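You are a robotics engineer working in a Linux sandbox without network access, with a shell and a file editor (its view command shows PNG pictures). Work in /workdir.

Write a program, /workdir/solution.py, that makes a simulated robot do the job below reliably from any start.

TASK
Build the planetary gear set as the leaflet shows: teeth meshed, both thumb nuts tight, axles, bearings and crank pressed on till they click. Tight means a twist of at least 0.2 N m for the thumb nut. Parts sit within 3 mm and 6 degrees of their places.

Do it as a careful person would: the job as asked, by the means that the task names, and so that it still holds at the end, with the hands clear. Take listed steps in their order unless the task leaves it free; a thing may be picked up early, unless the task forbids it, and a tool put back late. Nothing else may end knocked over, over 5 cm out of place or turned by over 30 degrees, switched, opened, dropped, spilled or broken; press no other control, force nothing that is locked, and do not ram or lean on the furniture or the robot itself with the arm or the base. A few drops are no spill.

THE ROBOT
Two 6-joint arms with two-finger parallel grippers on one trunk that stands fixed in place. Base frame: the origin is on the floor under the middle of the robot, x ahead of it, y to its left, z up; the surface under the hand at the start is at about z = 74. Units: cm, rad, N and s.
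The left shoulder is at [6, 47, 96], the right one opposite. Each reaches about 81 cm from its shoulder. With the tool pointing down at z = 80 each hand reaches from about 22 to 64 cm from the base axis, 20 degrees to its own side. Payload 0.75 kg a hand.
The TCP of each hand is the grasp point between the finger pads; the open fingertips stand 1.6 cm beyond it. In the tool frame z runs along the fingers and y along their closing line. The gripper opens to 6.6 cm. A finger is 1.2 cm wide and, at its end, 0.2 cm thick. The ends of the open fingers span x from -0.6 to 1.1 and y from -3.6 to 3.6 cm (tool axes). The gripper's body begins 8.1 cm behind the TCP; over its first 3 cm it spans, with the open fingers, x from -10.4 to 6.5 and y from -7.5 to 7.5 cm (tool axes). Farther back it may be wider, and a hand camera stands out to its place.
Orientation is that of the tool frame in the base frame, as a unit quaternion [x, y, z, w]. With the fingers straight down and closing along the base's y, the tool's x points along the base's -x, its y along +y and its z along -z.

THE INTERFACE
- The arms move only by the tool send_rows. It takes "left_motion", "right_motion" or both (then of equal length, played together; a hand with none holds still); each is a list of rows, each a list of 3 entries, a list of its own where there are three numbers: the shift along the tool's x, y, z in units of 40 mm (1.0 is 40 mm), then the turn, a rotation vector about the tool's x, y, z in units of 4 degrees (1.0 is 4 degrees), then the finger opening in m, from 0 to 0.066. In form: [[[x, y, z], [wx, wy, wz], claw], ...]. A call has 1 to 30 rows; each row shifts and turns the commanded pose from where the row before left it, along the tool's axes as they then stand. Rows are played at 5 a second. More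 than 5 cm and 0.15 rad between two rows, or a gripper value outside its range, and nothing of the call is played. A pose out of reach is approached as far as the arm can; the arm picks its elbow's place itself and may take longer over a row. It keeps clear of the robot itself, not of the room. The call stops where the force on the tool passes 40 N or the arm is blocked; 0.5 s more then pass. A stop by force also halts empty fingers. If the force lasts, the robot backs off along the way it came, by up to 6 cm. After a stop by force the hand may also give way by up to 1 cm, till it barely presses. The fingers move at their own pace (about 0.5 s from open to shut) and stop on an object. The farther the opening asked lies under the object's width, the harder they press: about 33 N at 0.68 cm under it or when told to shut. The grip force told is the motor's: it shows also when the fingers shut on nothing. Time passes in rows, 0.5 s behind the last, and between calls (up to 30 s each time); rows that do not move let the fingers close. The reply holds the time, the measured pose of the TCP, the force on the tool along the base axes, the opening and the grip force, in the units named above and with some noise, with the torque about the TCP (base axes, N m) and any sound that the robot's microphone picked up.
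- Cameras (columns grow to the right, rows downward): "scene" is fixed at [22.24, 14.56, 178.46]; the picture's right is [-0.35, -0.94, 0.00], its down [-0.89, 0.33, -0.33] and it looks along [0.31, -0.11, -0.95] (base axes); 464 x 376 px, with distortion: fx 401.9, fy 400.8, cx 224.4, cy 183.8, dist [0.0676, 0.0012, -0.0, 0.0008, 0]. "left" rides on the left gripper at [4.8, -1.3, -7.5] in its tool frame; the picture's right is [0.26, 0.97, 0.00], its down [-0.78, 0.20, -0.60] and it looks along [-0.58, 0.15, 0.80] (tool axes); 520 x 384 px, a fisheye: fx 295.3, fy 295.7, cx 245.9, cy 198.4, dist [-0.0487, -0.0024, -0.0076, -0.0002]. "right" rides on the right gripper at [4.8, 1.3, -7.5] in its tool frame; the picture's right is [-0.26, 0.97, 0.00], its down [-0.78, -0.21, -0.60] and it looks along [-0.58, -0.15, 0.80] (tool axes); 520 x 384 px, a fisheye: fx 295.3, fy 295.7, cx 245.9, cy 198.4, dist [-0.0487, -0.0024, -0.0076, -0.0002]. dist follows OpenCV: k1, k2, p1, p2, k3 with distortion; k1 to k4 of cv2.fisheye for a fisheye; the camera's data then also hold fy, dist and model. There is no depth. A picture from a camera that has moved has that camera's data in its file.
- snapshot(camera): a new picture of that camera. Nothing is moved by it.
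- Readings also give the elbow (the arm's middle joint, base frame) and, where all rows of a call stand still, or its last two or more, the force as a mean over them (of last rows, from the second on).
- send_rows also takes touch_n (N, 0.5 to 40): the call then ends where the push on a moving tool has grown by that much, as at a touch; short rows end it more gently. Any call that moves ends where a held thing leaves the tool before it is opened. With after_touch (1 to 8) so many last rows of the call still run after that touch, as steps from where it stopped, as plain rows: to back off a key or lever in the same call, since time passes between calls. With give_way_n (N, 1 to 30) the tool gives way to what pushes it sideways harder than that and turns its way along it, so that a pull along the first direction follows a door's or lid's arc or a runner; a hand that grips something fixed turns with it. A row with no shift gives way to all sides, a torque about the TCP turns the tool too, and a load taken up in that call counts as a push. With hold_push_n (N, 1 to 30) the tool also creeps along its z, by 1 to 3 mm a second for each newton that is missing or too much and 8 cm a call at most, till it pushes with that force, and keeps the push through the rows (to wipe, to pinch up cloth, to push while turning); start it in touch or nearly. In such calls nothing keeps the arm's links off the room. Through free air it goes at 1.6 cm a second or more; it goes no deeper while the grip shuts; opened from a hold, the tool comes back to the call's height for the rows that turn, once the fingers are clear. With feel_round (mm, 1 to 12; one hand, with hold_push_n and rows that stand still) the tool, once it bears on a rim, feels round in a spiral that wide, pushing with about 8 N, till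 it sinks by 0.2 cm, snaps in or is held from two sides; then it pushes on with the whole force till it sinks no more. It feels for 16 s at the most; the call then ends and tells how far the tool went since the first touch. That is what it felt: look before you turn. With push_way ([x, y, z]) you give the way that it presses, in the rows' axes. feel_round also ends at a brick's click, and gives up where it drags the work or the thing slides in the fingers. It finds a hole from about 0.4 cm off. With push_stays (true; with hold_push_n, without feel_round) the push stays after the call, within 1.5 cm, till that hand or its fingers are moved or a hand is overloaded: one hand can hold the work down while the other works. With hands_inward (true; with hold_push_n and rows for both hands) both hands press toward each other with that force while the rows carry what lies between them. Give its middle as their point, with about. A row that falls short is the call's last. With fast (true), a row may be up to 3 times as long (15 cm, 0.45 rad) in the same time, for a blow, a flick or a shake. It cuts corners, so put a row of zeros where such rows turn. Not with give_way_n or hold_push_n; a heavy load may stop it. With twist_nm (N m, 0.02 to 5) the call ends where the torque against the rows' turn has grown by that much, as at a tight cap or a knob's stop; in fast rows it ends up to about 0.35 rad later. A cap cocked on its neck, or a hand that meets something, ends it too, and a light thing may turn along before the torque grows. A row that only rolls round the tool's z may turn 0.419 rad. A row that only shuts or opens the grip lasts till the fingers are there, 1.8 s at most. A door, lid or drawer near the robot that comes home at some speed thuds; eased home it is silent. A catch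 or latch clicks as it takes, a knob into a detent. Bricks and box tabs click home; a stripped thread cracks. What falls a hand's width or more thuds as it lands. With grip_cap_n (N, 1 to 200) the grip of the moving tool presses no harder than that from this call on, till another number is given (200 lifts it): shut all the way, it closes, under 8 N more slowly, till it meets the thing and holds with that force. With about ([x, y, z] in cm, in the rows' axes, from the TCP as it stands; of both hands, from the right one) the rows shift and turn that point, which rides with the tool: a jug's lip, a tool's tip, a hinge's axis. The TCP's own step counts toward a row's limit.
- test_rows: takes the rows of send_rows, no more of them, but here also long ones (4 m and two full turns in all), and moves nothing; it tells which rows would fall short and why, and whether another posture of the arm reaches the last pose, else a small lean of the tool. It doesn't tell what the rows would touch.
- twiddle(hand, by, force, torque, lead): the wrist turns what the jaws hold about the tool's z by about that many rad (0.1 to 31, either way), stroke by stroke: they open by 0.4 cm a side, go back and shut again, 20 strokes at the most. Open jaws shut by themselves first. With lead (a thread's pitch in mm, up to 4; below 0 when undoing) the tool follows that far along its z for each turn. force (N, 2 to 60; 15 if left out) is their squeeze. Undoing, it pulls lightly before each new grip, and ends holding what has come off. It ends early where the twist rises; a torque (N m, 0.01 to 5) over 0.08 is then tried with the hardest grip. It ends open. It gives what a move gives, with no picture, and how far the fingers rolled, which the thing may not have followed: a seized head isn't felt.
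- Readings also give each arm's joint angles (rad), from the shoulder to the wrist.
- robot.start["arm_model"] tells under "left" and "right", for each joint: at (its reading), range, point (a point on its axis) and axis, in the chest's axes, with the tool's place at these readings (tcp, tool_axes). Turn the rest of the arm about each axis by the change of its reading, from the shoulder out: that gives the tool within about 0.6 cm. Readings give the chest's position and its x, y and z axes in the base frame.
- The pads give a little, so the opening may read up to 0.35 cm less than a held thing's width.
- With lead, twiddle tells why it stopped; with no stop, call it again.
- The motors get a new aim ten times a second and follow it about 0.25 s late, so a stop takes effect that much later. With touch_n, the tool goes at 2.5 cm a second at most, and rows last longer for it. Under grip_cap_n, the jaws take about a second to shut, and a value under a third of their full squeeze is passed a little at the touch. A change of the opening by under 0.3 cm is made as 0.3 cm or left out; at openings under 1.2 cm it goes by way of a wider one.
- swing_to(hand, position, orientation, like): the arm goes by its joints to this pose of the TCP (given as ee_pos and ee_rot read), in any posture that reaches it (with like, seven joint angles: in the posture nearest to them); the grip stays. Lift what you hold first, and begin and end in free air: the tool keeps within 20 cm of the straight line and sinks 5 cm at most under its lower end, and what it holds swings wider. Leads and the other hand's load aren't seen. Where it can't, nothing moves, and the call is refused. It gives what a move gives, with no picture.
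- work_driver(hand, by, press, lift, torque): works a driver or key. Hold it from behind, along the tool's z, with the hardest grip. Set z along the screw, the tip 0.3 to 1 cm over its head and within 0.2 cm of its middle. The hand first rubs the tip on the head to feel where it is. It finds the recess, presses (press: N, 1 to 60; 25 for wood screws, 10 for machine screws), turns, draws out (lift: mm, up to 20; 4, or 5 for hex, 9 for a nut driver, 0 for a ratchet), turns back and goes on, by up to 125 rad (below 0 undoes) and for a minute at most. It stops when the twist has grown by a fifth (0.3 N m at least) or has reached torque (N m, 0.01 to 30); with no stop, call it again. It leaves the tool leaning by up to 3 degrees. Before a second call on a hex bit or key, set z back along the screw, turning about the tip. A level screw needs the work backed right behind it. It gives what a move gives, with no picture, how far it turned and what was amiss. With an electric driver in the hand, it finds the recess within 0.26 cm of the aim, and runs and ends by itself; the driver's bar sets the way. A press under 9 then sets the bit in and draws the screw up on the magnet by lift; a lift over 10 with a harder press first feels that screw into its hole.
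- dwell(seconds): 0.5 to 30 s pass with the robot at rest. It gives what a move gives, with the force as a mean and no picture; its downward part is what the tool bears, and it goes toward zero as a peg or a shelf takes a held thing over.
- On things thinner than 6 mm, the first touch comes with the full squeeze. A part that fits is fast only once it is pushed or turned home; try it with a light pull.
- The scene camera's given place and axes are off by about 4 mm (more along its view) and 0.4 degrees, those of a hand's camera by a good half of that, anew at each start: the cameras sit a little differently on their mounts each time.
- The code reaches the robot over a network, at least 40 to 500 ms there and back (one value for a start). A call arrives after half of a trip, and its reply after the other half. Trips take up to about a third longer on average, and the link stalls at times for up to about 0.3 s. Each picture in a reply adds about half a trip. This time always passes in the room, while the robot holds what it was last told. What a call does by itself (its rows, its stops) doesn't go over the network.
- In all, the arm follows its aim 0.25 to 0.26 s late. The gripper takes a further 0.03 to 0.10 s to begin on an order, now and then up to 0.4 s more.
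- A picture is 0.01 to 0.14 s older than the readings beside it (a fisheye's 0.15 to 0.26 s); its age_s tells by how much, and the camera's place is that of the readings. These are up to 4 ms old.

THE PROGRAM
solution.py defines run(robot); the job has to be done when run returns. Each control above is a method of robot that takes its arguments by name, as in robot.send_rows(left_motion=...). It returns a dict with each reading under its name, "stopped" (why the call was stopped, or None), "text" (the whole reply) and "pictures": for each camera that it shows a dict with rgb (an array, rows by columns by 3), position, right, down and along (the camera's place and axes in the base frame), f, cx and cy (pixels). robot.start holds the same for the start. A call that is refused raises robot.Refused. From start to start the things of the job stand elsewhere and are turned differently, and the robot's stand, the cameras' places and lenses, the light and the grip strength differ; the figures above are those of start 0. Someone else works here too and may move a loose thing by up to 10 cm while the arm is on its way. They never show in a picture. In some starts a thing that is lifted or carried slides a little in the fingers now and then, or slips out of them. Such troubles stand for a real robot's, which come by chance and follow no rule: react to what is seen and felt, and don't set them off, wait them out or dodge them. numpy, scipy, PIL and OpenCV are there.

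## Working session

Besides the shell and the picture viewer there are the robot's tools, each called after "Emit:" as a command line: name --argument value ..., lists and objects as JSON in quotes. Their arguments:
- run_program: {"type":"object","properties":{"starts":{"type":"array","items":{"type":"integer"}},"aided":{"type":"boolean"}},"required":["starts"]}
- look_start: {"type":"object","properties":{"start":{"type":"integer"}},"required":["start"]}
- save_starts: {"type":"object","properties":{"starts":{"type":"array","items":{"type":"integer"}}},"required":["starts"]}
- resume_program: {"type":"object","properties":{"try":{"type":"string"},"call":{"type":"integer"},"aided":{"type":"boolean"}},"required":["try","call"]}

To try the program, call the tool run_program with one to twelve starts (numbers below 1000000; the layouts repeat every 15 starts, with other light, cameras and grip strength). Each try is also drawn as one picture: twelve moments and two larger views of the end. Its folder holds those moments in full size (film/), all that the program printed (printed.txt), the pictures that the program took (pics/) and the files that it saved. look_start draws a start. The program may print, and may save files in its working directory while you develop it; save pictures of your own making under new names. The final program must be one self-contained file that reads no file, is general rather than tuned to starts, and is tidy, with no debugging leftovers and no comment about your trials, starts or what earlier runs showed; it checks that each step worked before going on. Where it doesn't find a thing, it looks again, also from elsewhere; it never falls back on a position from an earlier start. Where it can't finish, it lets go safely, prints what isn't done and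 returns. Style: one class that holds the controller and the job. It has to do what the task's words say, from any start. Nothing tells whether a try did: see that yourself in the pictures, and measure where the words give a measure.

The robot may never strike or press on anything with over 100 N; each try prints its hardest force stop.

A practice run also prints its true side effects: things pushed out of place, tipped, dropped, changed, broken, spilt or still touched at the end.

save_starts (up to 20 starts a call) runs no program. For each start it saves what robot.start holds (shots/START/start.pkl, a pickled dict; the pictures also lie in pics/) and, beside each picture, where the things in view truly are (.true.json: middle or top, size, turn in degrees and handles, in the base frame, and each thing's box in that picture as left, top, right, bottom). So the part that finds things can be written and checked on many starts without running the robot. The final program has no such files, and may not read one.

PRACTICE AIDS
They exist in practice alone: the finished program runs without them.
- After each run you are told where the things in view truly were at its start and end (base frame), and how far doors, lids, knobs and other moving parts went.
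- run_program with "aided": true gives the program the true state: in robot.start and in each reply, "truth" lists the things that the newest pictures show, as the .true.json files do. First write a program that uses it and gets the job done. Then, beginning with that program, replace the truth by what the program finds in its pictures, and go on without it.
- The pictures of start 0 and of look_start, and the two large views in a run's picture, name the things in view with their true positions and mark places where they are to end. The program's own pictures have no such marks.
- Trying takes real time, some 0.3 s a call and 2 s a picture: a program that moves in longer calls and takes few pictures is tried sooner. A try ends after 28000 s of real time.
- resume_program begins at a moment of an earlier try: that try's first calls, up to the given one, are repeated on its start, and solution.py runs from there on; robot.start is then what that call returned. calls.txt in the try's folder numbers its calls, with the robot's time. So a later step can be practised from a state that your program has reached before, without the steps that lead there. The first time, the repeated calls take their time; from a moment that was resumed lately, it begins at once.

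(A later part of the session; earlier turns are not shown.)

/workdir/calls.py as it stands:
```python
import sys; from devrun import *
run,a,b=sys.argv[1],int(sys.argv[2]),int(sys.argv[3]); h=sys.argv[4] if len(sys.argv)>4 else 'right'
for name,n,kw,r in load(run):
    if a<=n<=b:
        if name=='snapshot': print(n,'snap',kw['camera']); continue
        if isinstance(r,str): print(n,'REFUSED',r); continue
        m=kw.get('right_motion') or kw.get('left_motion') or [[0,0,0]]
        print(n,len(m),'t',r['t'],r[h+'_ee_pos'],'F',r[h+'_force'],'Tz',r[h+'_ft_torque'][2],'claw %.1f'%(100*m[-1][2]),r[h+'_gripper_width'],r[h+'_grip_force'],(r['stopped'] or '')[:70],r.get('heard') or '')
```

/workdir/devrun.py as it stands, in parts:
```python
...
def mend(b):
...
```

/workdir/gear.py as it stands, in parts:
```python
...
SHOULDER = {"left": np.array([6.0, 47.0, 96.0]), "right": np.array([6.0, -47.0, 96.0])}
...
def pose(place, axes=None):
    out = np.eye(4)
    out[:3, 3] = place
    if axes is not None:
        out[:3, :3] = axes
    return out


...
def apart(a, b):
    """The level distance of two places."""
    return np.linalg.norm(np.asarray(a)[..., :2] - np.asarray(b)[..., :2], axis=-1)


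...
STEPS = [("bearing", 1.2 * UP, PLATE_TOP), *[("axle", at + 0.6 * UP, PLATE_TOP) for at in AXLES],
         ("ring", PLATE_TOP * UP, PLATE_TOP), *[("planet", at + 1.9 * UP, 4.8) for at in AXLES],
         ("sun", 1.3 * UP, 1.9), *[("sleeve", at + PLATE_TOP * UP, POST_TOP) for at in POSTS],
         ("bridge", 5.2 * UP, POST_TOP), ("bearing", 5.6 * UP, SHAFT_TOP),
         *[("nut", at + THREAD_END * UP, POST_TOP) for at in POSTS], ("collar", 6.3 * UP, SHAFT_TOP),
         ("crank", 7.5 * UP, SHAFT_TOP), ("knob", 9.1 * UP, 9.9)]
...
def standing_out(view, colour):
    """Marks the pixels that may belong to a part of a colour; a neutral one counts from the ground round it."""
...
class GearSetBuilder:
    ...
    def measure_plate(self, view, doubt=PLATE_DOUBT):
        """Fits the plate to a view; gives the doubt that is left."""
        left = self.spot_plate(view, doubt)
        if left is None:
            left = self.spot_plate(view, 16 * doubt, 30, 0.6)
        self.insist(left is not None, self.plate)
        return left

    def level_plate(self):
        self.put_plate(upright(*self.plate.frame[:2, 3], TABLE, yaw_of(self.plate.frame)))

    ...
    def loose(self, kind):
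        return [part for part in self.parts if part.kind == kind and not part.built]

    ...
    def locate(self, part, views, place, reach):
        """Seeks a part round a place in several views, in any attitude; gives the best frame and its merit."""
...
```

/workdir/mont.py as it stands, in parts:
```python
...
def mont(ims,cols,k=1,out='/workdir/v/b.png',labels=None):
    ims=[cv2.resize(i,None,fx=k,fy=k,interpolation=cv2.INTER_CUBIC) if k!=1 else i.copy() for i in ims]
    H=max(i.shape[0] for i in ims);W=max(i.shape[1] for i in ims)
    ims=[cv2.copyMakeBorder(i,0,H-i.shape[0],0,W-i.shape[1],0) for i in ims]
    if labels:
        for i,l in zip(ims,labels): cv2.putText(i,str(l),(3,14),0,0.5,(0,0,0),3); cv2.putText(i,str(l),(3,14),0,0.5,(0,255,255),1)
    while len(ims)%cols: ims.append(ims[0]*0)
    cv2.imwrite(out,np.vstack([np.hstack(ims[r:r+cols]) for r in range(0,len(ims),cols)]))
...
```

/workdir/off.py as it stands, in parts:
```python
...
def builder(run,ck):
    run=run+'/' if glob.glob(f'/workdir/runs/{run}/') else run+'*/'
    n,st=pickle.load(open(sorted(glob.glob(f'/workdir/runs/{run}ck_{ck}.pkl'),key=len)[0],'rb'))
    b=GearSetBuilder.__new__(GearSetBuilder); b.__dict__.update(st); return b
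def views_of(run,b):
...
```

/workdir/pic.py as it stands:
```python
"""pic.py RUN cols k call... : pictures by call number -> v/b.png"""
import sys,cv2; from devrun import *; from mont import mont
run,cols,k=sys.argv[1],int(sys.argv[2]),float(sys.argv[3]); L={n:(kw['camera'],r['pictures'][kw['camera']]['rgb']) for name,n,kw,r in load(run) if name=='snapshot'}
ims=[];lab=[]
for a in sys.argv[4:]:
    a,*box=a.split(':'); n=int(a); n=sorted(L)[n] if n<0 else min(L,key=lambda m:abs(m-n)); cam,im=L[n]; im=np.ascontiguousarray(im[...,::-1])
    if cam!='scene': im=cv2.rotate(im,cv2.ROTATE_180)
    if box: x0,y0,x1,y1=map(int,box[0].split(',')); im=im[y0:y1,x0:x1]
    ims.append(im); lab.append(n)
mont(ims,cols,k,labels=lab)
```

```bash
cd /workdir && python3 calls.py 045_start109 360 560 | grep -n snap | head -40; cat runs/045_start109/printed.txt | tail -30 | cut -c1-220
```

```text
5:364 snap right
11:370 snap right
21:380 snap right
47:406 snap right
72:431 snap right
105:464 snap right
123:482 snap right
144:503 snap right
147:506 snap right
150:509 snap right
154:513 snap right
159:518 snap right
164:523 snap right
168:527 snap right
171:530 snap right
174:533 snap right
177:536 snap right
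180:539 snap right
183:542 snap right
186:545 snap right
189:548 snap right
192:551 snap right
195:554 snap right
198:557 snap right
201:560 snap right
Trying again: the axle isn't home.
FAILED 4 RuntimeError('the axle is nowhere to be seen') 653 973
```

```bash
cd /workdir && python3 pic.py 045_start109 3 1.6 370:130,80,400,300 380:130,80,400,300 406:130,80,400,300 431:130,80,400,300 464:130,80,400,300 482:130,80,400,300 503:130,80,400,300 513:130,80,400,300 518:130,80,400,300
```

```text
(no output)
```

View /workdir/v/b.png

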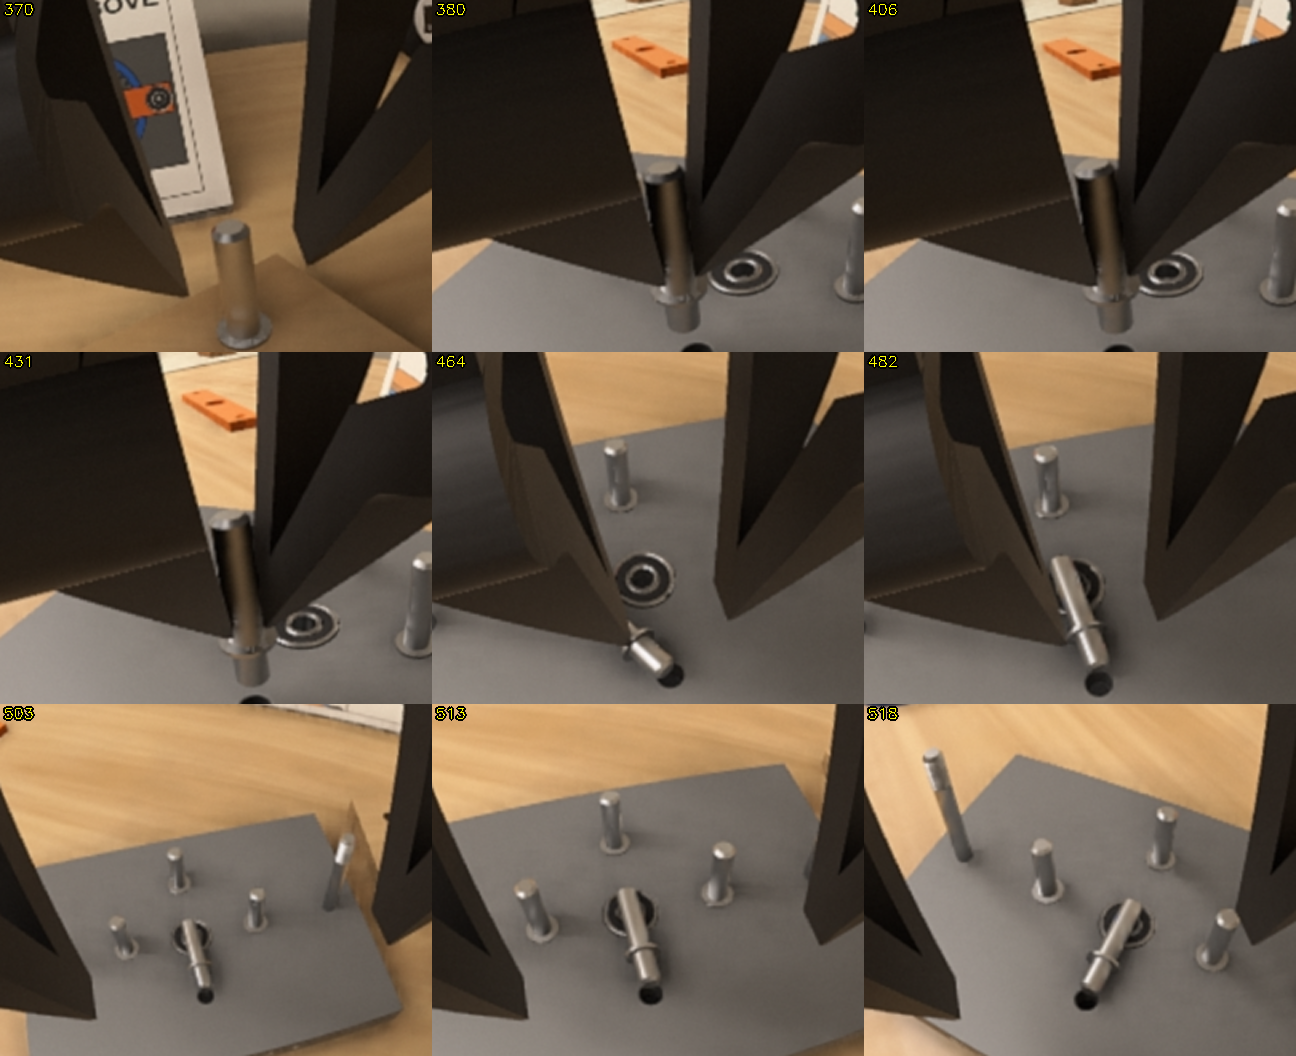

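```bash
cd /workdir && cat > t19.py <<'EOF'
import sys,re,glob,numpy as np
def nums(s): return [float(x) for x in re.findall(r'-?\d+\.?\d*',s.split('stops so far')[0])]
for f in sorted(sum([glob.glob(f'runs/{r}_start*/say.txt') for r in sys.argv[1:]],[])):
    L=open(f).read().split('\n'); step=None; out=[]; rubs=[]; held=None; cur=None
    for l in L:
        if l.startswith('====='): step=l.split()[1:3]
        if not step or len(step)<2 or step[1]!='axle': continue
        t=l.split()
        if not t: continue
        if t[0]=='gripped': g=nums(l)
        if t[0]=='held': held=nums(l); rubs=[]
        if t[0]=='rub': rubs.append(nums(l))
        if t[0]=='entered':
            R=np.array(rubs); touch=R[R[:,8]>3.5]
            cur=[f[5:17],step[0],'tilt %d'%g[4],'held %.2f'%held[0],np.round(held[2:5],1),'n',len(R),'touch z',(np.round(np.median(touch[:,2]),1) if len(touch) else None),t[2],t[3],'at',np.round(R[-1,:2],1),'rest',None]; out.append(cur)
        if t[0]=='slide' and cur: cur[-1]=nums(l)[2]
    for c in out: print(*c)
EOF
python3 t19.py 045 | cut -c1-150
```

```text
045_start105 1 tilt 24 held 0.45 [-1.4 -0.  -0.1] n 4 touch z None True 3.49 at [-0.1 -0.2] rest 0.2
045_start105 2 tilt 24 held 0.50 [-1.6 -0.4  0.6] n 16 touch z -1.8 True 3.55 at [-0.8 -0.7] rest 1.0
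045_start105 3 tilt 28 held 0.57 [-1.8 -0.2  0.2] n 5 touch z None True 3.74 at [0.6 0.3] rest 1.2
045_start105 4 tilt 24 held 0.58 [-1.9 -0.6  1.2] n 6 touch z None True 3.31 at [1.  0.6] rest 0.5
045_start106 1 tilt 24 held 0.50 [ 0.9 -0.2 -0.8] n 5 touch z None True 4.04 at [ 0.5 -0.2] rest 0.5
045_start106 2 tilt 16 held 0.58 [-0.6 -0.2 -0.7] n 9 touch z -0.0 True 3.73 at [-0.1 -0.3] rest 2.1
045_start106 3 tilt 24 held 0.61 [-0.5 -0.6  0.2] n 6 touch z -1.6 True 3.35 at [-0.1  0.1] rest 1.1
045_start106 4 tilt 28 held 0.57 [-1.7 -0.6  0.5] n 5 touch z None True 4.53 at [0.2 0.3] rest 0.7
045_start107 1 tilt 4 held 0.70 [-0.4  0.1 -0.4] n 5 touch z -0.7 True 5.68 at [0.  0.2] rest 1.7
045_start107 2 tilt 8 held 0.65 [-0.7  0.  -0.2] n 15 touch z 0.6 True 6.75 at [-2.6 -0.1] rest 2.3
045_start107 3 tilt 12 held 0.71 [-1.1  0.2 -1.6] n 5 touch z None True 6.14 at [-0.9 -0.3] rest 1.7
045_start107 4 tilt 16 held 0.70 [-0.9  0.2 -1.4] n 7 touch z 0.5 True 4.28 at [-0.7 -0.1] rest 2.0
045_start108 1 tilt 20 held 0.43 [-0.8  0.7 -0.4] n 6 touch z -0.6 True 4.54 at [ 0.4 -1. ] rest 1.0
045_start108 2 tilt 24 held 0.62 [-1.2 -0.4  0.6] n 9 touch z -1.5 True 4.15 at [-0.  -0.2] rest 0.8
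045_start108 3 tilt 28 held 0.64 [-1.9 -0.1 -0.1] n 7 touch z -1.4 True 4.19 at [ 0.  -0.4] rest 0.6
045_start108 4 tilt 24 held 0.60 [-1.3 -0.2  0.3] n 21 touch z -1.9 False 2.3 at [-0.8  0.1] rest None
045_start108 4 tilt 24 held 0.71 [-0.6 -0.1 -1.2] n 21 touch z -2.0 False 2.14 at [-0.9  0.3] rest None
045_start108 4 tilt 24 held 0.65 [-0.7 -0.1 -0.8] n 21 touch z -2.3 False 2.54 at [0.  0.5] rest None
045_start108 4 tilt 0 held 0.43 [0.1 0.2 0.4] n 10 touch z -0.9 True 3.53 at [-0.1  0. ] rest 1.3
045_start109 1 tilt 24 held 0.36 [-1.  -1.   0.7] n 5 touch z None True 4.21 at [ 0.7 -0.2] rest 0.9
045_start109 2 tilt 16 held 0.78 [-0.1 -0.3 -0.4] n 5 touch z None True 5.08 at [ 0.6 -0. ] rest 1.6
045_start109 3 tilt 24 held 0.67 [-0.7 -0.7  2.1] n 7 touch z None True 3.87 at [-0.4 -0. ] rest 1.4
045_start109 4 tilt 28 held 0.70 [-0.1 -0.2 -2.3] n 21 touch z -1.7 False 1.98 at [-0.7 -0.3] rest None
045_start109 4 tilt 28 held 0.63 [-0.6 -0.5 -0. ] n 20 touch z -2.2 False 2.13 at [-1.   1.9] rest None
045_start109 4 tilt 28 held 0.64 [-0.3 -0.5 -0.1] n 17 touch z -2.8 True 3.06 at [0.4 0.7] rest 8.2
045_start110 1 tilt 24 held 0.47 [-0.6 -0.5  0.9] n 16 touch z -1.4 True 4.86 at [ 0.  -0.2] rest 0.3
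045_start110 2 tilt 16 held 0.67 [-0.2 -0.3  0.1] n 6 touch z 0.2 True 3.33 at [ 0.2 -0.3] rest 1.6
045_start110 3 tilt 24 held 0.65 [-1.1 -0.2  0.5] n 6 touch z -1.9 True 6.02 at [-0.2 -0.1] rest 0.5
045_start110 4 tilt 28 held 0.68 [-1.3 -0.2  0.9] n 5 touch z None True 3.42 at [ 0.8 -0.1] rest -0.2
045_start111 1 tilt 16 held 0.34 [-0.5 -0.2 -0.3] n 5 touch z -0.8 True 3.2 at [0.2 0.2] rest 1.2
045_start111 2 tilt 20 held 0.66 [-0.5 -0.4  0.9] n 5 touch z None True 3.92 at [0.6 0.7] rest 1.0
045_start111 3 tilt 28 held 0.62 [-0.5 -0.4 -0.7] n 21 touch z -1.6 False 1.77 at [ 0.3 -0.4] rest None
045_start111 3 tilt 28 held 0.56 [ 0.2 -0.4 -1.4] n 22 touch z -2.0 False 2.06 at [ 0.6 -0.5] rest None
045_start111 3 tilt 28 held 0.56 [ 0.1 -0.5 -1.2] n 20 touch z -1.9 False 1.56 at [-0.2 -3.2] rest None
045_start111 3 tilt 8 held 0.49 [-0.6 -0.6 -0.4] n 5 touch z None True 5.26 at [-0.4  0.5] rest 0.2
045_start111 4 tilt 24 held 0.55 [-1.5 -0.4  0.6] n 5 touch z None True 4.67 at [0.1 1.1] rest -0.5
045_start112 1 tilt 20 held 0.40 [-2.3  0.   0.5] n 8 touch z -1.0 True 4.42 at [0.4 0.1] rest 1.3
045_start112 2 tilt 24 held 0.69 [-0.9 -0.2  0. ] n 6 touch z -1.7 True 4.87 at [-0.   0.2] rest 0.5
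045_start112 3 tilt 28 held 0.66 [-0.6 -0.3 -0. ] n 5 touch z None True 3.63 at [0.6 0.5] rest 0.5
045_start112 4 tilt 28 held 0.59 [-1.3 -0.4  0.7] n 4 touch z None True 3.17 at [0.9 1. ] rest 1.0
045_start113 1 tilt 28 held 0.50 [-0.4  0.  -1.6] n 6 touch z -2.1 True 3.05 at [-0.4 -0.1] rest 1.1
045_start113 2 tilt 28 held 0.63 [-0.2 -0.2 -0.3] n 11 touch z -2.0 True 3.95 at [0.  0.1] rest 0.5
045_start113 3 tilt 28 held 0.62 [-0.9 -0.1 -0.5] n 7 touch z None True 4.05 at [ 0.6 -0.3] rest 0.4
045_start113 4 tilt 24 held 0.56 [-0.3 -0.4  0.5] n 6 touch z None True 5.87 at [ 1.2 -0.4] rest 0.6
045_start114 1 tilt 24 held 0.33 [-1.9 -0.9  2.2] n 7 touch z -1.5 True 4.85 at [ 0.9 -0.8] rest -0.4
045_start114 2 tilt 20 held 0.76 [-1.   0.2 -1.9] n 10 touch z 1.1 True 5.79 at [-2.  -0.4] rest 2.4
045_start114 3 tilt 28 held 0.60 [-1.4 -0.5  0.9] n 5 touch z None True 3.08 at [-0.   0.5] rest 0.2
045_start114 4 tilt 28 held 0.45 [-1.5 -0.8  1.2] n 5 touch z None True 3.97 at [ 0.3 -0.3] rest 1.0
045_start115 1 tilt 24 held 0.44 [-1.1 -0.5  0.4] n 7 touch z -2.0 True 5.06 at [ 0.8 -0.4] rest 0.2
045_start115 2 tilt 16 held 0.59 [-0.4 -0.3 -0.3] n 5 touch z None True 4.01 at [-0.1  0.1] rest 1.1
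045_start115 3 tilt 28 held 0.63 [-1.4 -0.6 -0.3] n 4 touch z None True 3.43 at [ 1.  -0.1] rest 0.4
045_start115 4 tilt 28 held 0.63 [-1.1 -0.5 -0. ] n 22 touch z -1.8 False 2.36 at [-0.6  0.1] rest None
045_start115 4 tilt 28 held 0.61 [-1.3 -1.   2.1] n 20 touch z -2.4 False 2.56 at [-1.   0.4] rest None
045_start115 4 tilt 28 held 0.49 [-0.5 -1.   0.7] n 24 touch z -2.6 False 2.62 at [ 1.  -1.9] rest None
045_start115 4 tilt 0 held 0.56 [ 0.2 -0.5 -0.1] n 4 touch z None True 3.74 at [ 1.3 -0.1] rest 0.6
045_start116 1 tilt 20 held 0.36 [0.8 0.3 0. ] n 5 touch z None True 4.44 at [ 0.8 -0.2] rest 0.6
045_start116 2 tilt 24 held 0.78 [-0.3 -0.4  0.2] n 11 touch z -1.6 True 5.89 at [-0.6  0.2] rest 1.0
045_start116 3 tilt 28 held 0.57 [-1.  -0.5  0.2] n 14 touch z -2.0 True 6.39 at [-2.8 -0.2] rest 0.5
045_start116 4 tilt 32 held 0.69 [-1.7 -0.5  1.7] n 5 touch z None True 4.67 at [ 0.9 -0.2] rest 0.6
```

```bash
cd /workdir && python3 t19.py 041 042 043 | awk '/False/ || ($NF+0>2.6) {print}' | cut -c1-150; python3 t19.py 041 042 043 | wc -l; cat off.py; cat t18.py
```

```text
0
"""Offline helpers: views of a run, overlays."""
import sys; sys.path.insert(0,'/workdir')
import gear; from gear import *
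from devrun import *
from mont import mont
import pickle,glob
class Dummy:
    def __init__(s,start): s.start=start; s.Refused=Exception
def builder(run,ck):
    run=run+'/' if glob.glob(f'/workdir/runs/{run}/') else run+'*/'
    n,st=pickle.load(open(sorted(glob.glob(f'/workdir/runs/{run}ck_{ck}.pkl'),key=len)[0],'rb'))
    b=GearSetBuilder.__new__(GearSetBuilder); b.__dict__.update(st); return b
def views_of(run,b):
    out=[]; last=None
    for name,n,kw,r in load(run):
        if name!='snapshot':
            if isinstance(r,dict) and 'left_ee_pos' in r: last=r
            continue
        cam=kw['camera']; p=r['pictures'][cam]
        def mk(cam=cam,p=p,last=last,n=n):
            b.reply=last
            if cam=='scene': v=make_view(p,camera_pose(p))
            else:
                reading=camera_pose(p)@inverse(b.given_mount[cam]); tool=b.corrected(cam,reading)
                v=make_view(p,tool@b.mount[cam]); v.update(reading=reading,tool=tool,rim=v['blind'])
                v['blind']=v['rim']|paint_fingers(v,b.mount[cam],last[cam+'_gripper_width'])
            w=b.wood.get(cam); v['wood']=wood_colour(v) if w is None else w; v['raw']=p['rgb']; v['cam']=cam; v['n']=n
            return v
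        out.append(mk)
    return out
def overlay(v,items,size=None,k=5,at=None,dots=True):
    """items: list of (part, frame)"""
    c=pixels_of(v,apply(items[0][1],[0,0,items[0][0]['height']/2]) if at is None else at)
    if size is None:
        m=paint(v,*items[0]); ys,xs=np.nonzero(m); size=int(max(np.ptp(xs),np.ptp(ys))/2+10) if len(xs) else 40
    k=min(k,200/size)
    A=np.array([[-k,0,k*(c[0]+size)],[0,-k,k*(c[1]+size)]]) if v['cam']!='scene' else np.array([[k,0,k*(size-c[0])],[0,k,k*(size-c[1])]])
    im=cv2.warpAffine(np.ascontiguousarray(v['raw'][...,::-1]),A,(int(2*size*k),)*2,flags=cv2.INTER_CUBIC)
    for part,f in items if dots else ():
        P,T,C=outline(v,part,f)
        for u in pixels_of(v,apply(f,P))@A[:,:2].T+A[:,2]:
            if np.all(np.abs(u)<5000): cv2.circle(im,(int(u[0]*16),int(u[1]*16)),14,(255,0,255) if part['colour'] in('green','yellow') else (0,255,0),-1,cv2.LINE_AA,4)
    return im
def refine(views,guesses,make,p0,spread=(1,1,1e-3,1e-4,1e-4,.3),steps=None):
    """shared shape parameters by least squares on edge offsets"""
    p=np.array(p0,float); fr=[fit_part(v,make(p),g,spread,search=20)[0] for v,g in zip(views,guesses)]
    for it in range(6):
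        JJ=np.eye(len(p))*1.0; Jr=np.zeros(len(p)); rs=[]
        for i,v in enumerate(views):
            part=make(p); fr[i],share,n,_=fit_part(v,part,fr[i],spread)
            P,T,C=outline(v,part,fr[i]); pix,nr=edge_pixels(v,inverse(v['eye'])@fr[i],P,T)
            ok=sample(cv2.dilate(v['blind'],np.ones((5,5),np.uint8)),pix,255)==0; P,C,pix,nr=P[ok],C[ok],pix[ok],nr[ok]
            off,found=find_edges(v,C,pix,nr,3); cols=[]
            for j in range(len(p)):
                q=p.copy(); q[j]+=0.02; P2,T2,C2=outline(v,make(q),fr[i]); pix2=pixels_of(v,apply(fr[i],P2))
                d=np.linalg.norm(P[:,None]-P2[None],axis=2); m=d.argmin(1); cols.append(((pix2[m]-pix)*nr).sum(1)/0.02*(d.min(1)<0.035))
            J=np.array(cols).T; W=apply(fr[i],P)
            N=np.stack([((pixels_of(v,W+1e-3*a)-pix)*nr).sum(1)/1e-3 for a in np.eye(3)[:2]],1)
            w=np.sqrt(found/(1+(off/0.8)**2)**2); J,N,r=J*w[:,None],N*w[:,None],off*w
            Pn=np.eye(len(r))-N@np.linalg.pinv(N); JJ+=J.T@Pn@J; Jr+=J.T@Pn@r; rs.append(np.median(np.abs(off[found])))
        p+=np.clip(np.linalg.solve(JJ,Jr),-.15,.15)
    return p,fr,np.array(rs)
def draw_plate(v,b,k=2):
    edges,blind,info=b.debug
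    im=cv2.resize(np.ascontiguousarray(v['raw'][...,::-1]),None,fx=k,fy=k,interpolation=cv2.INTER_CUBIC)
    bl=cv2.dilate(v['blind']|blind,np.ones((5,5),np.uint8)); pix=pixels_of(v,apply(b.plate.frame,edges[0]))
    for u,ok in zip(pix,sample(bl,pix,255)==0):
        if ok: cv2.circle(im,tuple(int(x) for x in (u*k+(k-1)/2)*16),16,(0,255,0),-1,cv2.LINE_AA,4)
    return cv2.rotate(im,cv2.ROTATE_180)
from off import *
import re
run='043_start63'
b=builder(run,'2'); b.trace=lambda *a:None; mend(b)
V={v.__defaults__[3]:v for v in views_of(run,b)}
L={n:r for name,n,kw,r in load(run)}
part=min(b.loose('axle'),key=lambda part: apart(part.frame[:3, 3], SHOULDER["right"]))
b.spot(V[312](),part,1.0,24); b.spot(V[318](),part,.4,8)
n=next(n for n in range(319,329) if L[n]['right_gripper_width']<1); b.reply=L[n]
held=inverse(b.tool('right'))@part.frame; held[1,3]=0
print(held)
ims=[]
for n in (329,360):
    v=V[n](); f=v['tool']@held
    axes=block_diag(*[v["tool"][:3, :3]] * 2); spin=np.r_[np.zeros(3), f[:3, 2]]*.007
    doubt = axes @ np.diag(np.square([0.07, 0.07, 0.15, 0.02, 0.02, EXACT])) @ axes.T + np.outer(spin, spin)
    res=[]
    for name,d in (('down',-UP),('tool',v['tool'][:3,2]),('own',-f[:3,2])):
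        for s in np.arange(0,2.1,.25):
            fit=fit_part(v,SHAPES['held axle'],shifted(f,s*d),doubt); res.append(fit)
            print(n,name,s,round(fit[1],2),fit[2],10*difference(fit[0],f)[:3],np.degrees(difference(fit[0],f)[3:]))
    best=max(res,key=lambda r:r[1]); ims.append(overlay(v,[(SHAPES['held axle'],best[0])],size=70))
mont(ims,2,1)Traceback (most recent call last):
  File "/workdir/t19.py", line 15, in <module>
    cur=[f[5:17],step[0],'tilt %d'%g[4],'held %.2f'%held[0],np.round(held[2:5],1),'n',len(R),'touch z',(np.round(np.median(touch[:,2]),1) if len(touch) else None),t[2],t[3],'at',np.round(R[-1,:2],1),'rest',None]; out.append(cur)
                                                                                                                                                                        ~^^^
IndexError: list index out of range
Traceback (most recent call last):
  File "/workdir/t19.py", line 15, in <module>
    cur=[f[5:17],step[0],'tilt %d'%g[4],'held %.2f'%held[0],np.round(held[2:5],1),'n',len(R),'touch z',(np.round(np.median(touch[:,2]),1) if len(touch) else None),t[2],t[3],'at',np.round(R[-1,:2],1),'rest',None]; out.append(cur)
                                                                                                                                                                        ~^^^
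IndexError: list index out of range
```

```bash
cd /workdir && cat src/c_vision.py
```

```text
# ---------------------------------------------------------------- seeing

# How much a pixel looks like each colour, from the logarithms of its green and blue shares
# and of its brightness, all counted from the wood of the table.
COLOURS = {
    "steel": lambda g, b, light: 1.6 * np.clip(b, -0.1, 0.5),
    "grey": lambda g, b, light: np.clip(1.2 * b - light, -0.3, 0.9),
    "dark": lambda g, b, light: -light,
    "white": lambda g, b, light: 2.0 * (light + (2 * b - g) / 3),
    "yellow": lambda g, b, light: 1.5 * np.clip(g - b - 1.5 * np.abs(g), -0.25, 0.6),
    "orange": lambda g, b, light: 0.7 * np.clip(-b - 2 * np.abs(g + 0.43), -0.7, 0.9),
    "red": lambda g, b, light: np.clip(-g - 0.1, 0, 0.9),
    "blue": lambda g, b, light: np.clip(b - 0.3, 0, 1.0),
    "green": lambda g, b, light: np.clip(g - 0.05, 0, 0.8),
    "purple": lambda g, b, light: 1.5 * np.clip(np.minimum(b + 0.1, b - 2 * g), 0, 0.6),
}
# The least strength at which a pixel counts as a vivid colour, or else as a neutral one.
VIVID = {"yellow": 0.3, "orange": 0.2, "red": 0.25, "blue": 0.45, "green": 0.3, "purple": 0.42}
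NEUTRAL = {"steel": 0.25, "grey": 0.45, "dark": 0.6, "white": 0.4}


def camera_pose(picture):
    axes = np.array([picture["right"], picture["down"], picture["along"]], float).T
    return pose(picture["position"], Rotation.from_matrix(axes).as_matrix())


def project(view, points):
    """The pixels of points that are given in the camera's frame."""
    x, y, z = np.moveaxis(points, -1, 0)
    k = view["dist"]
    if view["model"] == "fisheye":
        off = np.hypot(x, y) + 1e-12
        angle = np.minimum(np.arctan2(off, z), 1.3)
        a2 = angle ** 2
        scale = angle * (1 + a2 * (k[0] + a2 * (k[1] + a2 * (k[2] + a2 * k[3])))) / off
        x, y = x * scale, y * scale
    else:
        x, y = x / z, y / z
        r2 = x * x + y * y
        scale = 1 + r2 * (k[0] + r2 * (k[1] + r2 * k[4]))
        x, y = (x * scale + 2 * k[2] * x * y + k[3] * (r2 + 2 * x * x),
                y * scale + k[2] * (r2 + 2 * y * y) + 2 * k[3] * x * y)
    return np.stack([view["f"] * x + view["cx"], view["fy"] * y + view["cy"]], axis=-1)


def pixels_of(view, points):
    return project(view, apply(inverse(view["eye"]), points))


def on_level(view, pixels, height):
    """Where the rays through pixels meet the level of that height."""
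    lens = np.array([[view["f"], 0, view["cx"]], [0, view["fy"], view["cy"]], [0, 0, 1]])
    undistort = cv2.fisheye.undistortPoints if view["model"] == "fisheye" else cv2.undistortPoints
    flat = undistort(np.asarray(pixels, float).reshape(-1, 1, 2), lens, np.asarray(view["dist"], float))[:, 0]
    rays = np.c_[flat, np.ones(len(flat))] @ view["eye"][:3, :3].T
    origin = view["eye"][:3, 3]
    return origin + rays * ((height - origin[2]) / np.minimum(rays[:, 2], -1e-3))[:, None]


def sample(image, pixels, outside=None):
    grid = pixels.reshape(len(pixels), -1, 2).astype(np.float32)
    border = cv2.BORDER_REPLICATE if outside is None else cv2.BORDER_CONSTANT
    values = cv2.remap(image, grid, None, cv2.INTER_LINEAR, borderMode=border, borderValue=outside or 0)
    return values.reshape(pixels.shape[:-1] + image.shape[2:])


def make_view(picture, eye):
    """A picture made ready for measuring, taken from the pose eye."""
    view = {key: picture[key] for key in ("f", "fy", "cx", "cy", "dist", "model")}
    smooth = cv2.GaussianBlur(np.asarray(picture["rgb"], np.float32), (0, 0), 0.7)
    rows, columns = np.indices(smooth.shape[:2])
    blind = np.hypot(columns - view["cx"], rows - view["cy"]) > 0.94 * view["f"]
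    view.update(eye=eye, rgb=smooth, wood=np.zeros(3), maps={}, blind=blind.astype(np.uint8) * 255)
    return view


def wood_colour(view):
    """The logarithm of the table's colour in a view, or None where too little of it shows."""
    grid = np.stack(np.meshgrid(np.arange(42.0, 74), np.arange(-55.0, 55), [TABLE]), axis=-1).reshape(-1, 3)
    pixels = pixels_of(view, grid)
    colours = sample(view["rgb"], pixels)[sample(view["blind"], pixels, 255) == 0]
    colours = colours[(colours[:, 0] > 1.25 * colours[:, 2]) & (colours[:, 0] > 70) & (colours[:, 0] < 250)]
    return np.log(np.median(colours, axis=0) + 12) if len(colours) > 60 else None


def shares(view):
    if "shares" not in view["maps"]:
        red, green, blue = np.moveaxis((np.log(view["rgb"] + 12) - view["wood"]).astype(np.float32), -1, 0)
        view["maps"]["shares"] = green - red, blue - red, (red + green + blue) / 3
    return view["maps"]["shares"]


def colour_map(view, colour):
    if colour not in view["maps"]:
        view["maps"][colour] = COLOURS[colour](*shares(view))
    return view["maps"][colour]


def fill(mask, outlines, value=255):
    cv2.fillPoly(mask, [np.round(np.clip(line, -3000, 3000) * 16).astype(np.int32) for line in outlines],
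                 float(value), shift=4)


def slices(view, form, frame):
    """Level cuts through a shape, close enough to cover it in a view: their heights and outlines in pixels."""
    seen, spacing = inverse(view["eye"]) @ frame, 1.5 if lean_of(frame) < 20 else 0.7
    for lines, bottom, top in form["solids"]:
        low, high = ([project(view, apply(seen, np.c_[line, np.full(len(line), z)])) for line in lines]
                     for z in (bottom, top))
        for share in np.linspace(0, 1, int(min(np.abs(high[0] - low[0]).max() / spacing, 120)) + 2):
            yield frame[2, 3] + bottom + share * (top - bottom), [a + share * (b - a) for a, b in zip(low, high)]


def paint(view, form, frame, mask=None):
    """Marks the pixels that a shape covers."""
    mask = np.zeros_like(view["blind"]) if mask is None else mask
    for _, outlines in slices(view, form, frame):
        fill(mask, outlines)
    return mask


def skyline(view, forms):
    """For each pixel, the height at which its ray first meets one of the (shape, frame) pairs."""
    heights = np.zeros(view["blind"].shape, np.float32)
    for height, outlines in sorted((cut for form in forms for cut in slices(view, *form)), key=lambda cut: cut[0]):
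        fill(heights, outlines, height)
    return heights


def paint_fingers(view, mount, opening):
    """Marks the pixels that the fingers of a camera's own hand cover."""
    mask = np.zeros_like(view["blind"])
    for side in (1, -1):
        sections = finger_sections(opening, side)
        pixels = project(view, apply(inverse(mount), np.linspace(sections, np.roll(sections, 1, axis=1), 4)))
        for k in range(len(sections) - 1):
            fill(mask, [cv2.convexHull(pixels[:, k:k + 2].reshape(-1, 2).astype(np.float32))[:, 0]])
    return mask


def edge_pixels(view, seen, points, tangents):
    """The pixels of edge points, and the directions there from the edges' left to their right."""
    pixels = project(view, apply(seen, points))
    along = project(view, apply(seen, points + 0.01 * tangents)) - pixels
    along /= np.linalg.norm(along, axis=1, keepdims=True) + 1e-12
    return pixels, np.c_[-along[:, 1], along[:, 0]]


def outline(view, part, frame):
    """The points, tangents and colours of the edges that a part shows to a view."""
    seen = inverse(view["eye"]) @ frame
    eye = inverse(seen)[:3, 3]
    pieces = []

    def level(line, heights):
        along = np.roll(line, -1, axis=0) - np.roll(line, 1, axis=0)
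        along /= np.linalg.norm(along, axis=1, keepdims=True)
        return np.c_[line, np.broadcast_to(heights, len(line))], np.c_[along, np.zeros(len(line))]

    for lines, bottom, top in part["solids"] if part["colour"] else ():
        for line in lines:
            for height, shown, sense in ((top, eye[2] > top, 1), (bottom, eye[2] < bottom, -1)):
                points, along = level(line, height)
                facing = ((eye - points) * np.cross(along, UP)).sum(axis=1)
                rim = (facing > 0) != shown
                pieces.append((points[rim], along[rim] * (sense if shown else -sense)))
            heights = np.arange(bottom + 0.12, top - 0.05, 0.16)
            for k in np.flatnonzero((facing > 0) != (np.roll(facing, 1) > 0)) if len(line) <= 60 else ():
                corner = line[k] if abs(facing[k]) < abs(facing[k - 1]) else line[k - 1]
                pieces.append((np.c_[np.tile(corner, (len(heights), 1)), heights],
                               np.tile(-UP if facing[k] > 0 else UP, (len(heights), 1))))
    edges = [(np.zeros((0, 3)), np.zeros((0, 3)), np.zeros(0, object))]
    if pieces:
        points, tangents = (np.vstack(column) for column in zip(*pieces))
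        pixels, normals = edge_pixels(view, seen, points, tangents)
        covered = paint(view, part, frame)
        keep = (sample(covered, pixels + 2.2 * normals) < 60) & (sample(covered, pixels - 1.2 * normals) > 190)
        edges.append((points[keep], tangents[keep], np.full(keep.sum(), part["colour"], object)))
    for line, height, colour in part["marks"]:
        if eye[2] > height:
            edges.append((*level(line, height), np.full(len(line), colour, object)))
    return tuple(np.concatenate(column) for column in zip(*edges))


def contrast(view, colours, inner, outer):
    out = np.zeros(inner.shape[:-1], np.float32)
    for colour in set(colours):
        mine = colours == colour
        if colour == "any":
            ratio = (sample(view["rgb"], inner[mine]) + 12) / (sample(view["rgb"], outer[mine]) + 12)
            out[mine] = 0.5 * np.minimum(np.linalg.norm(np.log(ratio), axis=-1), 0.45)
        else:
            out[mine] = sample(colour_map(view, colour), inner[mine]) - sample(colour_map(view, colour), outer[mine])
    return out


def find_edges(view, colours, pixels, normals, reach):
    """How far along each normal the best edge lies, and whether there is one."""
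    steps = np.arange(-reach, reach + 0.01, 0.5)
    line = pixels[:, None] + steps[:, None] * normals[:, None]
    drop = contrast(view, colours, line - normals[:, None], line + normals[:, None])
    best = np.argmax(np.minimum(drop, 0.25 + 0.3 * drop) * (1 - 0.3 * (steps / reach) ** 2), axis=1)
    across = steps[best, None] + np.arange(-2.5, 2.51, 0.5)
    profile = sample(view["rgb"], pixels[:, None] + across[..., None] * normals[:, None])
    change = profile[:, :1] - profile[:, -1:]
    inside = ((profile - profile[:, -1:]) * change).sum(axis=2) / ((change ** 2).sum(axis=2) + 1e-6)
    offsets = steps[best] + 0.5 * np.clip(inside[:, 1:-1], 0, 1).sum(axis=1) - 2.25
    return offsets, drop[np.arange(len(best)), best] > 0.09


def best_shift(view, colours, pixels, normals, reach):
    """The shift in the picture that lays an outline best onto edges."""
    steps = np.linspace(-reach, reach, 2 * int(reach / 1.5) + 1)
    shifts = np.stack(np.meshgrid(steps, steps), axis=-1).reshape(-1, 2)
    grid = pixels[:, None] + shifts
    drop = contrast(view, colours, grid - 1.5 * normals[:, None], grid + 1.5 * normals[:, None])
    score = np.clip(drop, -0.1, 0.4).sum(axis=0) * (1 - 0.15 * (shifts ** 2).sum(axis=1) / reach ** 2)
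    return shifts[np.argmax(score)]


def fit_edges(view, edges_at, guess, doubt, search=0, blind=None):
    """Moves a frame until its edges lie on those of the picture.

    doubt is the covariance of the guess along and about the base's axes, search how many pixels it
    may be off. The edges of one colour may all seem a little wider or narrower than they are.
    Gives the frame, the share of the edge points in sight that were found, their number, and the
    doubt that is left.
    """
    blind = view["blind"] if blind is None else view["blind"] | blind
    blind = cv2.dilate(blind, np.ones((5, 5), np.uint8))
    to_eye, frame = inverse(view["eye"]), guess
    for stage, reach in enumerate(([search] if search else []) + [5, 3, 2, 2]):
        points, tangents, colours = edges_at(frame)
        pixels, normals = edge_pixels(view, to_eye @ frame, points, tangents) if len(points) else (points, points)
        shown = sample(blind, pixels, 255) == 0 if len(points) else np.zeros(0, bool)
        if shown.sum() < 8:
            return guess, 0.0, 0, doubt
        points, colours, pixels, normals = points[shown], colours[shown], pixels[shown], normals[shown]
        if search and stage == 0:
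            goals, found = pixels + best_shift(view, colours, pixels, normals, search), np.ones(len(points), bool)
        else:
            offsets, found = find_edges(view, colours, pixels, normals, reach)
            goals = pixels + offsets[:, None] * normals
        trust = found / (0.25 ** 2 * max(1.0, found.sum() / 20))
        groups = (colours[:, None] == np.array(sorted(set(colours)), object)).astype(float)
        widths = np.zeros(groups.shape[1])
        prior = block_diag(np.linalg.inv(doubt), np.eye(len(widths)) / 0.4 ** 2)
        for _ in range(4):
            world = apply(frame, points)
            pixels = project(view, apply(to_eye, world))
            miss = ((goals - pixels) * normals).sum(axis=1) - groups @ widths
            slope = np.stack([((project(view, apply(to_eye, world + 1e-3 * axis)) - pixels) * normals).sum(axis=1)
                              for axis in np.eye(3)], axis=1) / 1e-3
            slope = np.c_[slope, np.cross(world - frame[:3, 3], slope), groups]
            weight = trust / (1 + (miss / (0.35 * reach if reach > 2 else 0.7)) ** 2) ** 2
            left = np.linalg.inv(slope.T @ (slope * weight[:, None]) + prior)
            step = left @ (slope.T @ (weight * miss) + prior @ np.r_[difference(guess, frame), -widths])
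            frame, widths = moved(frame, step[:6]), widths + step[6:]
    good = found & (np.abs(miss) < 0.9)
    return frame, good.mean(), int(good.sum()), left[:6, :6]


def part_doubt(frame, slack, rise, lean, spin):
    """The covariance of a part that may be off sideways and in height, lean, and be turned about its own axis."""
    along = np.outer(frame[:3, 2], frame[:3, 2])
    return block_diag(np.diag(np.square([slack, slack, rise])), lean ** 2 * (np.eye(3) - along) + spin ** 2 * along)


def fit_part(view, form, guess, doubt, search=0, blind=None):
    return fit_edges(view, lambda frame: outline(view, form, frame), guess, doubt, search, blind)


def joint_outline(view, forms, cover, origin):
    """The edges that several (shape, frame) pairs show past all that may cover them, in the frame origin."""
    heights, edges = skyline(view, forms + cover), []
    for form, frame in forms:
        points, tangents, colours = outline(view, form, frame)
        if len(points):
            pixels, normals = edge_pixels(view, inverse(view["eye"]) @ frame, points, tangents)
            before = np.maximum(*(sample(heights, pixels + off * normals) for off in (2.2, 4.0)))
            shown = before < apply(frame, points)[:, 2] + 0.2
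            local = inverse(origin) @ frame
            edges.append((apply(local, points[shown]), tangents[shown] @ local[:3, :3].T, colours[shown]))
    return tuple(np.concatenate(column) for column in zip(*edges))


def peg_turn(view, crank):
    """How far the peg is turned from the x of a crank's frame, told by its dark side."""
    eye = apply(inverse(crank), view["eye"][:3, 3])
    turns, scores = np.radians(np.arange(0, 360, 0.5)), []
    for angle in turns:
        foot = rot_z(angle) @ PEG
        facing = np.arctan2(eye[1] - foot[1], eye[0] - foot[0])
        side = [foot + 0.27 * heading(facing + off) + z * UP for off in np.linspace(-1, 1, 5) for z in (0.1, 0.2, 0.3)]
        disc = [foot + 0.44 * heading(facing + off) for off in np.linspace(-1.9, 1.9, 15)]
        light = sample(shares(view)[2], pixels_of(view, apply(crank, [side, disc]))).mean(axis=1)
        scores.append(light[1] - light[0])
    return turns[np.argmax(scores)]


def vivid(view):
    return np.any([colour_map(view, colour) > least for colour, least in VIVID.items()], axis=0)


def blobs(view, colour):
    """The patches of a colour, each cut off at half its own strength, as lists of pixels."""
    strength, barred = colour_map(view, colour), view["blind"] > 0
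    if colour in NEUTRAL:
        barred |= vivid(view)
    if colour == "white":
        strength = strength - cv2.medianBlur(np.clip(strength * 100, 0, 255).astype(np.uint8), 61) / 100
    lit = (strength > {**VIVID, **NEUTRAL}[colour]) & ~barred
    _, labels, boxes, _ = cv2.connectedComponentsWithStats(lit.astype(np.uint8))
    for label, (left, top, width, height, area) in enumerate(boxes):
        if label and area >= 6:
            box = np.s_[top:top + height, left:left + width]
            inside = np.where(labels[box] == label, strength[box], 0)
            strong = inside > 0.5 * np.percentile(inside[inside > 0], 85)
            pieces = cv2.connectedComponents(strong.astype(np.uint8))[1]
            for piece in np.flatnonzero(np.bincount(pieces[strong]) >= 6):
                yield np.argwhere(pieces == piece)[:, ::-1] + [left, top]


def match(view, form, frame, pixels):
    """Shifts a shape onto a blob; gives its frame and the share of their pixels that both have."""
    level = frame[2, 3] + form["height"] / 2
    for last in (False, False, True):
        covered = paint(view, form, frame) & ~view["blind"]
        if not covered.any():
            return frame, 0.0
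        if not last:
            seen, drawn = on_level(view, [pixels.mean(axis=0), cv2.findNonZero(covered).mean(axis=(0, 1))], level)
            frame = shifted(frame, seen - drawn)
    both = np.count_nonzero(covered[pixels[:, 1], pixels[:, 0]])
    return frame, both / (len(pixels) + np.count_nonzero(covered) - both)


def sightings(view, kind, height=TABLE):
    """The (frame, likeness) pairs of all that looks like an upright part with its foot at a height."""
    form, found = SHAPES[kind], []
    for pixels in blobs(view, form["colour"]):
        spots = on_level(view, pixels[::len(pixels) // 400 + 1], height + form["height"] / 2)[:, :2]
        spread, axes = np.linalg.eigh(np.cov(spots.T))
        x, y = spots.mean(axis=0)
        size = np.sqrt(max(spread[1], 0)) / max(form["radius"], form["height"] / 3)
        if BENCH[0, 0] < x < BENCH[1, 0] and BENCH[0, 1] < y < BENCH[1, 1] and 0.15 < size < 2.0:
            yaw = wrap(np.arctan2(axes[1, 1], axes[0, 1]) + np.pi / 2, np.pi) - np.pi / 2
            found.append(match(view, form, upright(x, y, height, yaw), pixels))
    return sorted(found, key=lambda pair: -pair[1])


def standing_out(view, colour):
    """Marks the pixels that may belong to a part of a colour; a neutral one counts from the ground round it."""
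    key = "lit", colour
    if key not in view["maps"]:
        if colour in VIVID:
            lit = colour_map(view, colour) > 0.5 * (VIVID[colour] + COLOURS[colour](0.0, 0.0, 0.0))
        else:
            levels = np.clip(128 + 50 * colour_map(view, colour or "white"), 0, 255).astype(np.uint8)
            compare = cv2.subtract if colour else cv2.absdiff
            lit = (compare(levels, cv2.medianBlur(levels, 81)) > 8) & ~vivid(view)
        view["maps"][key] = cv2.dilate(lit.astype(np.uint8), np.ones((7, 7), np.uint8))
    return view["maps"][key]


def likely_frames(views, form_at, axes, feet):
    """Of a shape turned by the axes, with its foot at any of many places: the best (score, frame) of each patch."""
    form = form_at(pose(feet[0], axes))
    corners = np.vstack([np.c_[lines[0], np.full(len(lines[0]), z)]
                         for lines, bottom, top in form["solids"] for z in (bottom + 0.1, top - 0.1)])
    core = corners[np.linspace(0, len(corners) - 2, 9).astype(int)] * [0.8, 0.8, 1]
    misses, hits = np.zeros((2, len(feet)))
    for view in views:
        pixels = pixels_of(view, feet + (core @ axes.T)[:, None])
        shown, lit = sample(view["masked"], pixels, 255) == 0, sample(standing_out(view, form["colour"]), pixels) > 0
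        misses, hits = misses + (shown & ~lit).sum(axis=0), hits + (shown & lit).sum(axis=0)
    feet = feet[(hits >= 12) & (misses <= 0.15 * hits)]
    patches = np.floor(feet[:, :2] / 4) @ [1000, 1]
    for patch in np.unique(patches):
        mine, scores = feet[patches == patch], []
        for view in views:
            frame = pose(mine.mean(axis=0), axes)
            points, tangents, colours = outline(view, form_at(frame), frame)
            if len(points):
                normals = edge_pixels(view, inverse(view["eye"]) @ frame, points, tangents)[1][:, None]
                pixels = pixels_of(view, mine + (points @ axes.T)[:, None])
                drop = np.clip(contrast(view, colours, pixels - 2 * normals, pixels + 2 * normals) / 0.2, -0.3, 1)
                scores.append(np.where(sample(view["masked"], pixels, 255) == 0, drop, 0.3))
        if scores:
            scores = np.vstack(scores).mean(axis=0)
            yield scores.max(), pose(mine[np.argmax(scores)], axes)


def fit_views(views, form, frame, doubt):
    """Fits a shape to several views at once; gives the share of its edges that they show there, and its frame."""
    play = np.diag(np.square([0.06] * 3 + [0.004] * 3))
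    for view in views:
        frame, _, _, doubt = fit_part(view, form, frame, doubt + play, 0, view["masked"])
    fits = [fit_part(view, form, frame, play, 0, view["masked"]) for view in views]
    found = sorted(share * count / (count + 8) for _, share, count, _ in fits)
    return 0.6 * found[-2] + 0.4 * np.mean(found), frame


def rack_frame(view, sun):
    """The rack's frame, from the sun gear in it and the turn at which steel shows in all its other places, or None."""
    steel = [[[x, y, z + share * SHAPES[kind]["height"]] for share in (0.35, 0.55, 0.75, 0.95)]
             for kind in ("axle", "bearing") for x, y, z in RACK[kind]]
    frames = [upright(*sun[:2, 3], TABLE, yaw) @ pose(-np.array(RACK["sun"][0]) * [1, 1, 0])
              for yaw in np.radians(np.arange(360))]
    strength = cv2.morphologyEx(colour_map(view, "steel"), cv2.MORPH_TOPHAT, np.ones((31, 31), np.uint8))
    strength = cv2.GaussianBlur(strength * (cv2.dilate(view["blind"], np.ones((13, 13), np.uint8)) == 0), (0, 0), 2)
    scores = sample(strength, pixels_of(view, np.array([apply(frame, steel) for frame in frames])), 0.0)
    scores = np.clip(scores, 0, 0.4).mean(axis=2)
    best = np.argmax(np.sqrt(scores).sum(axis=1))
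    return frames[best] if np.count_nonzero(scores[best] > 0.12) >= 5 else None


def table_front(view):
    """How clearly the scene shows the table's front edge, and at which x."""
    xs = np.arange(BENCH[0, 0] - 2, BENCH[0, 0] + 12, 0.25)
    grid = np.stack(np.meshgrid(xs, np.arange(-35.0, 30), [TABLE], indexing="ij"), axis=-1)[:, :, 0]
    colours = np.log(sample(view["rgb"], pixels_of(view, grid)) + 12)
    steps = np.percentile(np.linalg.norm(colours[4:] - colours[:-4], axis=-1), 40, axis=1)
    return steps.max(), xs[2 + np.argmax(steps)]
```

```bash
cd /workdir && sed -i "s/'tilt %d'%g\[4\]/'tilt %d'%(g[4] if len(g)>4 else -1)/" t19.py && python3 t19.py 042 043 2>&1| awk '/False/ || ($NF+0>2.6) {print}' | cut -c1-150; python3 t19.py 042 043 | wc -l
cat > t20.py <<'EOF'
from off import *
import time
run='045_start109'
b=builder(run,'3'); b.trace=lambda *a:print(*a); mend(b)
V={v.__defaults__[3]:v for v in views_of(run,b)}
part=min(b.loose('axle'),key=lambda part: apart(part.frame[:3, 3], SHOULDER["right"]))
b.measure_plate(V[482]()); b.level_plate()
part.frame=b.plate.frame@pose(STEPS[4][1]); part.held=np.eye(4); part.lost=True
for ns,reach in (((503,506,509),13),((513,518,523),2.5)):
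    views=[V[n]() for n in ns]; t=time.time()
    f,m=b.locate(part,views,np.r_[part.frame[:2,3],75] if reach>5 else np.array([50.6,-18.4,75]),reach); print(m,f[:3,3],f[:3,2],time.time()-t)
    fits,options=b.debug
    for s,fr in sorted(options,key=lambda o:-o[0])[:8]: print('opt',round(s,2),fr[:3,3].round(1),fr[:3,2].round(2))
    for fr,s in sorted(fits,key=lambda o:-o[1])[:5]: print('fit',round(s,2),fr[:3,3].round(1),fr[:3,2].round(2))
    ims=[]
    for v in views:
        im=np.ascontiguousarray(v['raw'][...,::-1]).copy(); im[v['masked']>0]//=2; im[standing_out(v,'white')>0,2]=255; ims.append(cv2.rotate(im,cv2.ROTATE_180))
    if reach>5: allims=ims
mont(allims+ims,3,1)
EOF
python3 t20.py
```

```text
0
spot plate 0.7159090909090909 126 [0.98 0.13 0.34] [-0.23  0.09 -0.01] [0.16 0.09 0.33]
0.3127440232875015 [ 48.59 -19.46  74.32] [0.01 0.   1.  ] 2.7074739933013916
opt 0.68 [ 48.4 -19.5  74.6] [0. 0. 1.]
opt 0.5 [ 48.4 -20.   75.8] [0. 0. 1.]
opt 0.48 [ 47.9 -19.5  75.8] [0. 0. 1.]
opt 0.44 [ 37.5 -19.1  74.8] [ 0.1   0.99 -0.09]
opt 0.44 [ 50.3 -29.6  74.8] [ 0.91  0.41 -0.09]
opt 0.43 [ 40.2 -14.   76.6] [ 0.81  0.59 -0.09]
opt 0.42 [ 55.9 -26.3  75.8] [0. 0. 1.]
opt 0.41 [ 54.1 -27.5  74.8] [-0.81 -0.59 -0.09]
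fit 0.31 [ 48.6 -19.5  74.3] [0.01 0.   1.  ]
fit 0.22 [ 54.  -27.5  75.2] [-0.85 -0.52  0.  ]
fit 0.22 [ 54.  -27.4  75.3] [-0.84 -0.54 -0.03]
fit 0.22 [ 50.4 -29.6  75.3] [ 0.86  0.5  -0.06]
fit 0.21 [ 48.7 -19.6  74.4] [-0.09  0.06  0.99]
0.4191591124075537 [ 48.44 -19.51  76.67] [0.82 0.57 0.11] 0.48143887519836426
opt 0.56 [ 48.4 -19.5  74.6] [0. 0. 1.]
opt 0.48 [ 48.7 -19.4  76.6] [ 0.81  0.59 -0.09]
opt 0.4 [ 48.4 -19.3  76.6] [ 0.91  0.41 -0.09]
fit 0.42 [ 48.4 -19.5  76.7] [0.82 0.57 0.11]
fit 0.32 [ 48.5 -19.5  76.6] [ 0.83  0.55 -0.09]
fit 0.29 [ 48.4 -19.5  76.7] [ 0.91  0.41 -0.07]
fit 0.18 [ 48.6 -19.4  74.4] [ 0.01 -0.01  1.  ]
fit 0.14 [ 48.8 -19.6  74.1] [-0.06  0.08  1.  ]Traceback (most recent call last):
  File "/workdir/t19.py", line 15, in <module>
    cur=[f[5:17],step[0],'tilt %d'%(g[4] if len(g)>4 else -1),'held %.2f'%held[0],np.round(held[2:5],1),'n',len(R),'touch z',(np.round(np.median(touch[:,2]),1) if len(touch) else None),t[2],t[3],'at',np.round(R[-1,:2],1),'rest',None]; out.append(cur)
                                                                                                                                                                                              ~^^^
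IndexError: list index out of range
```

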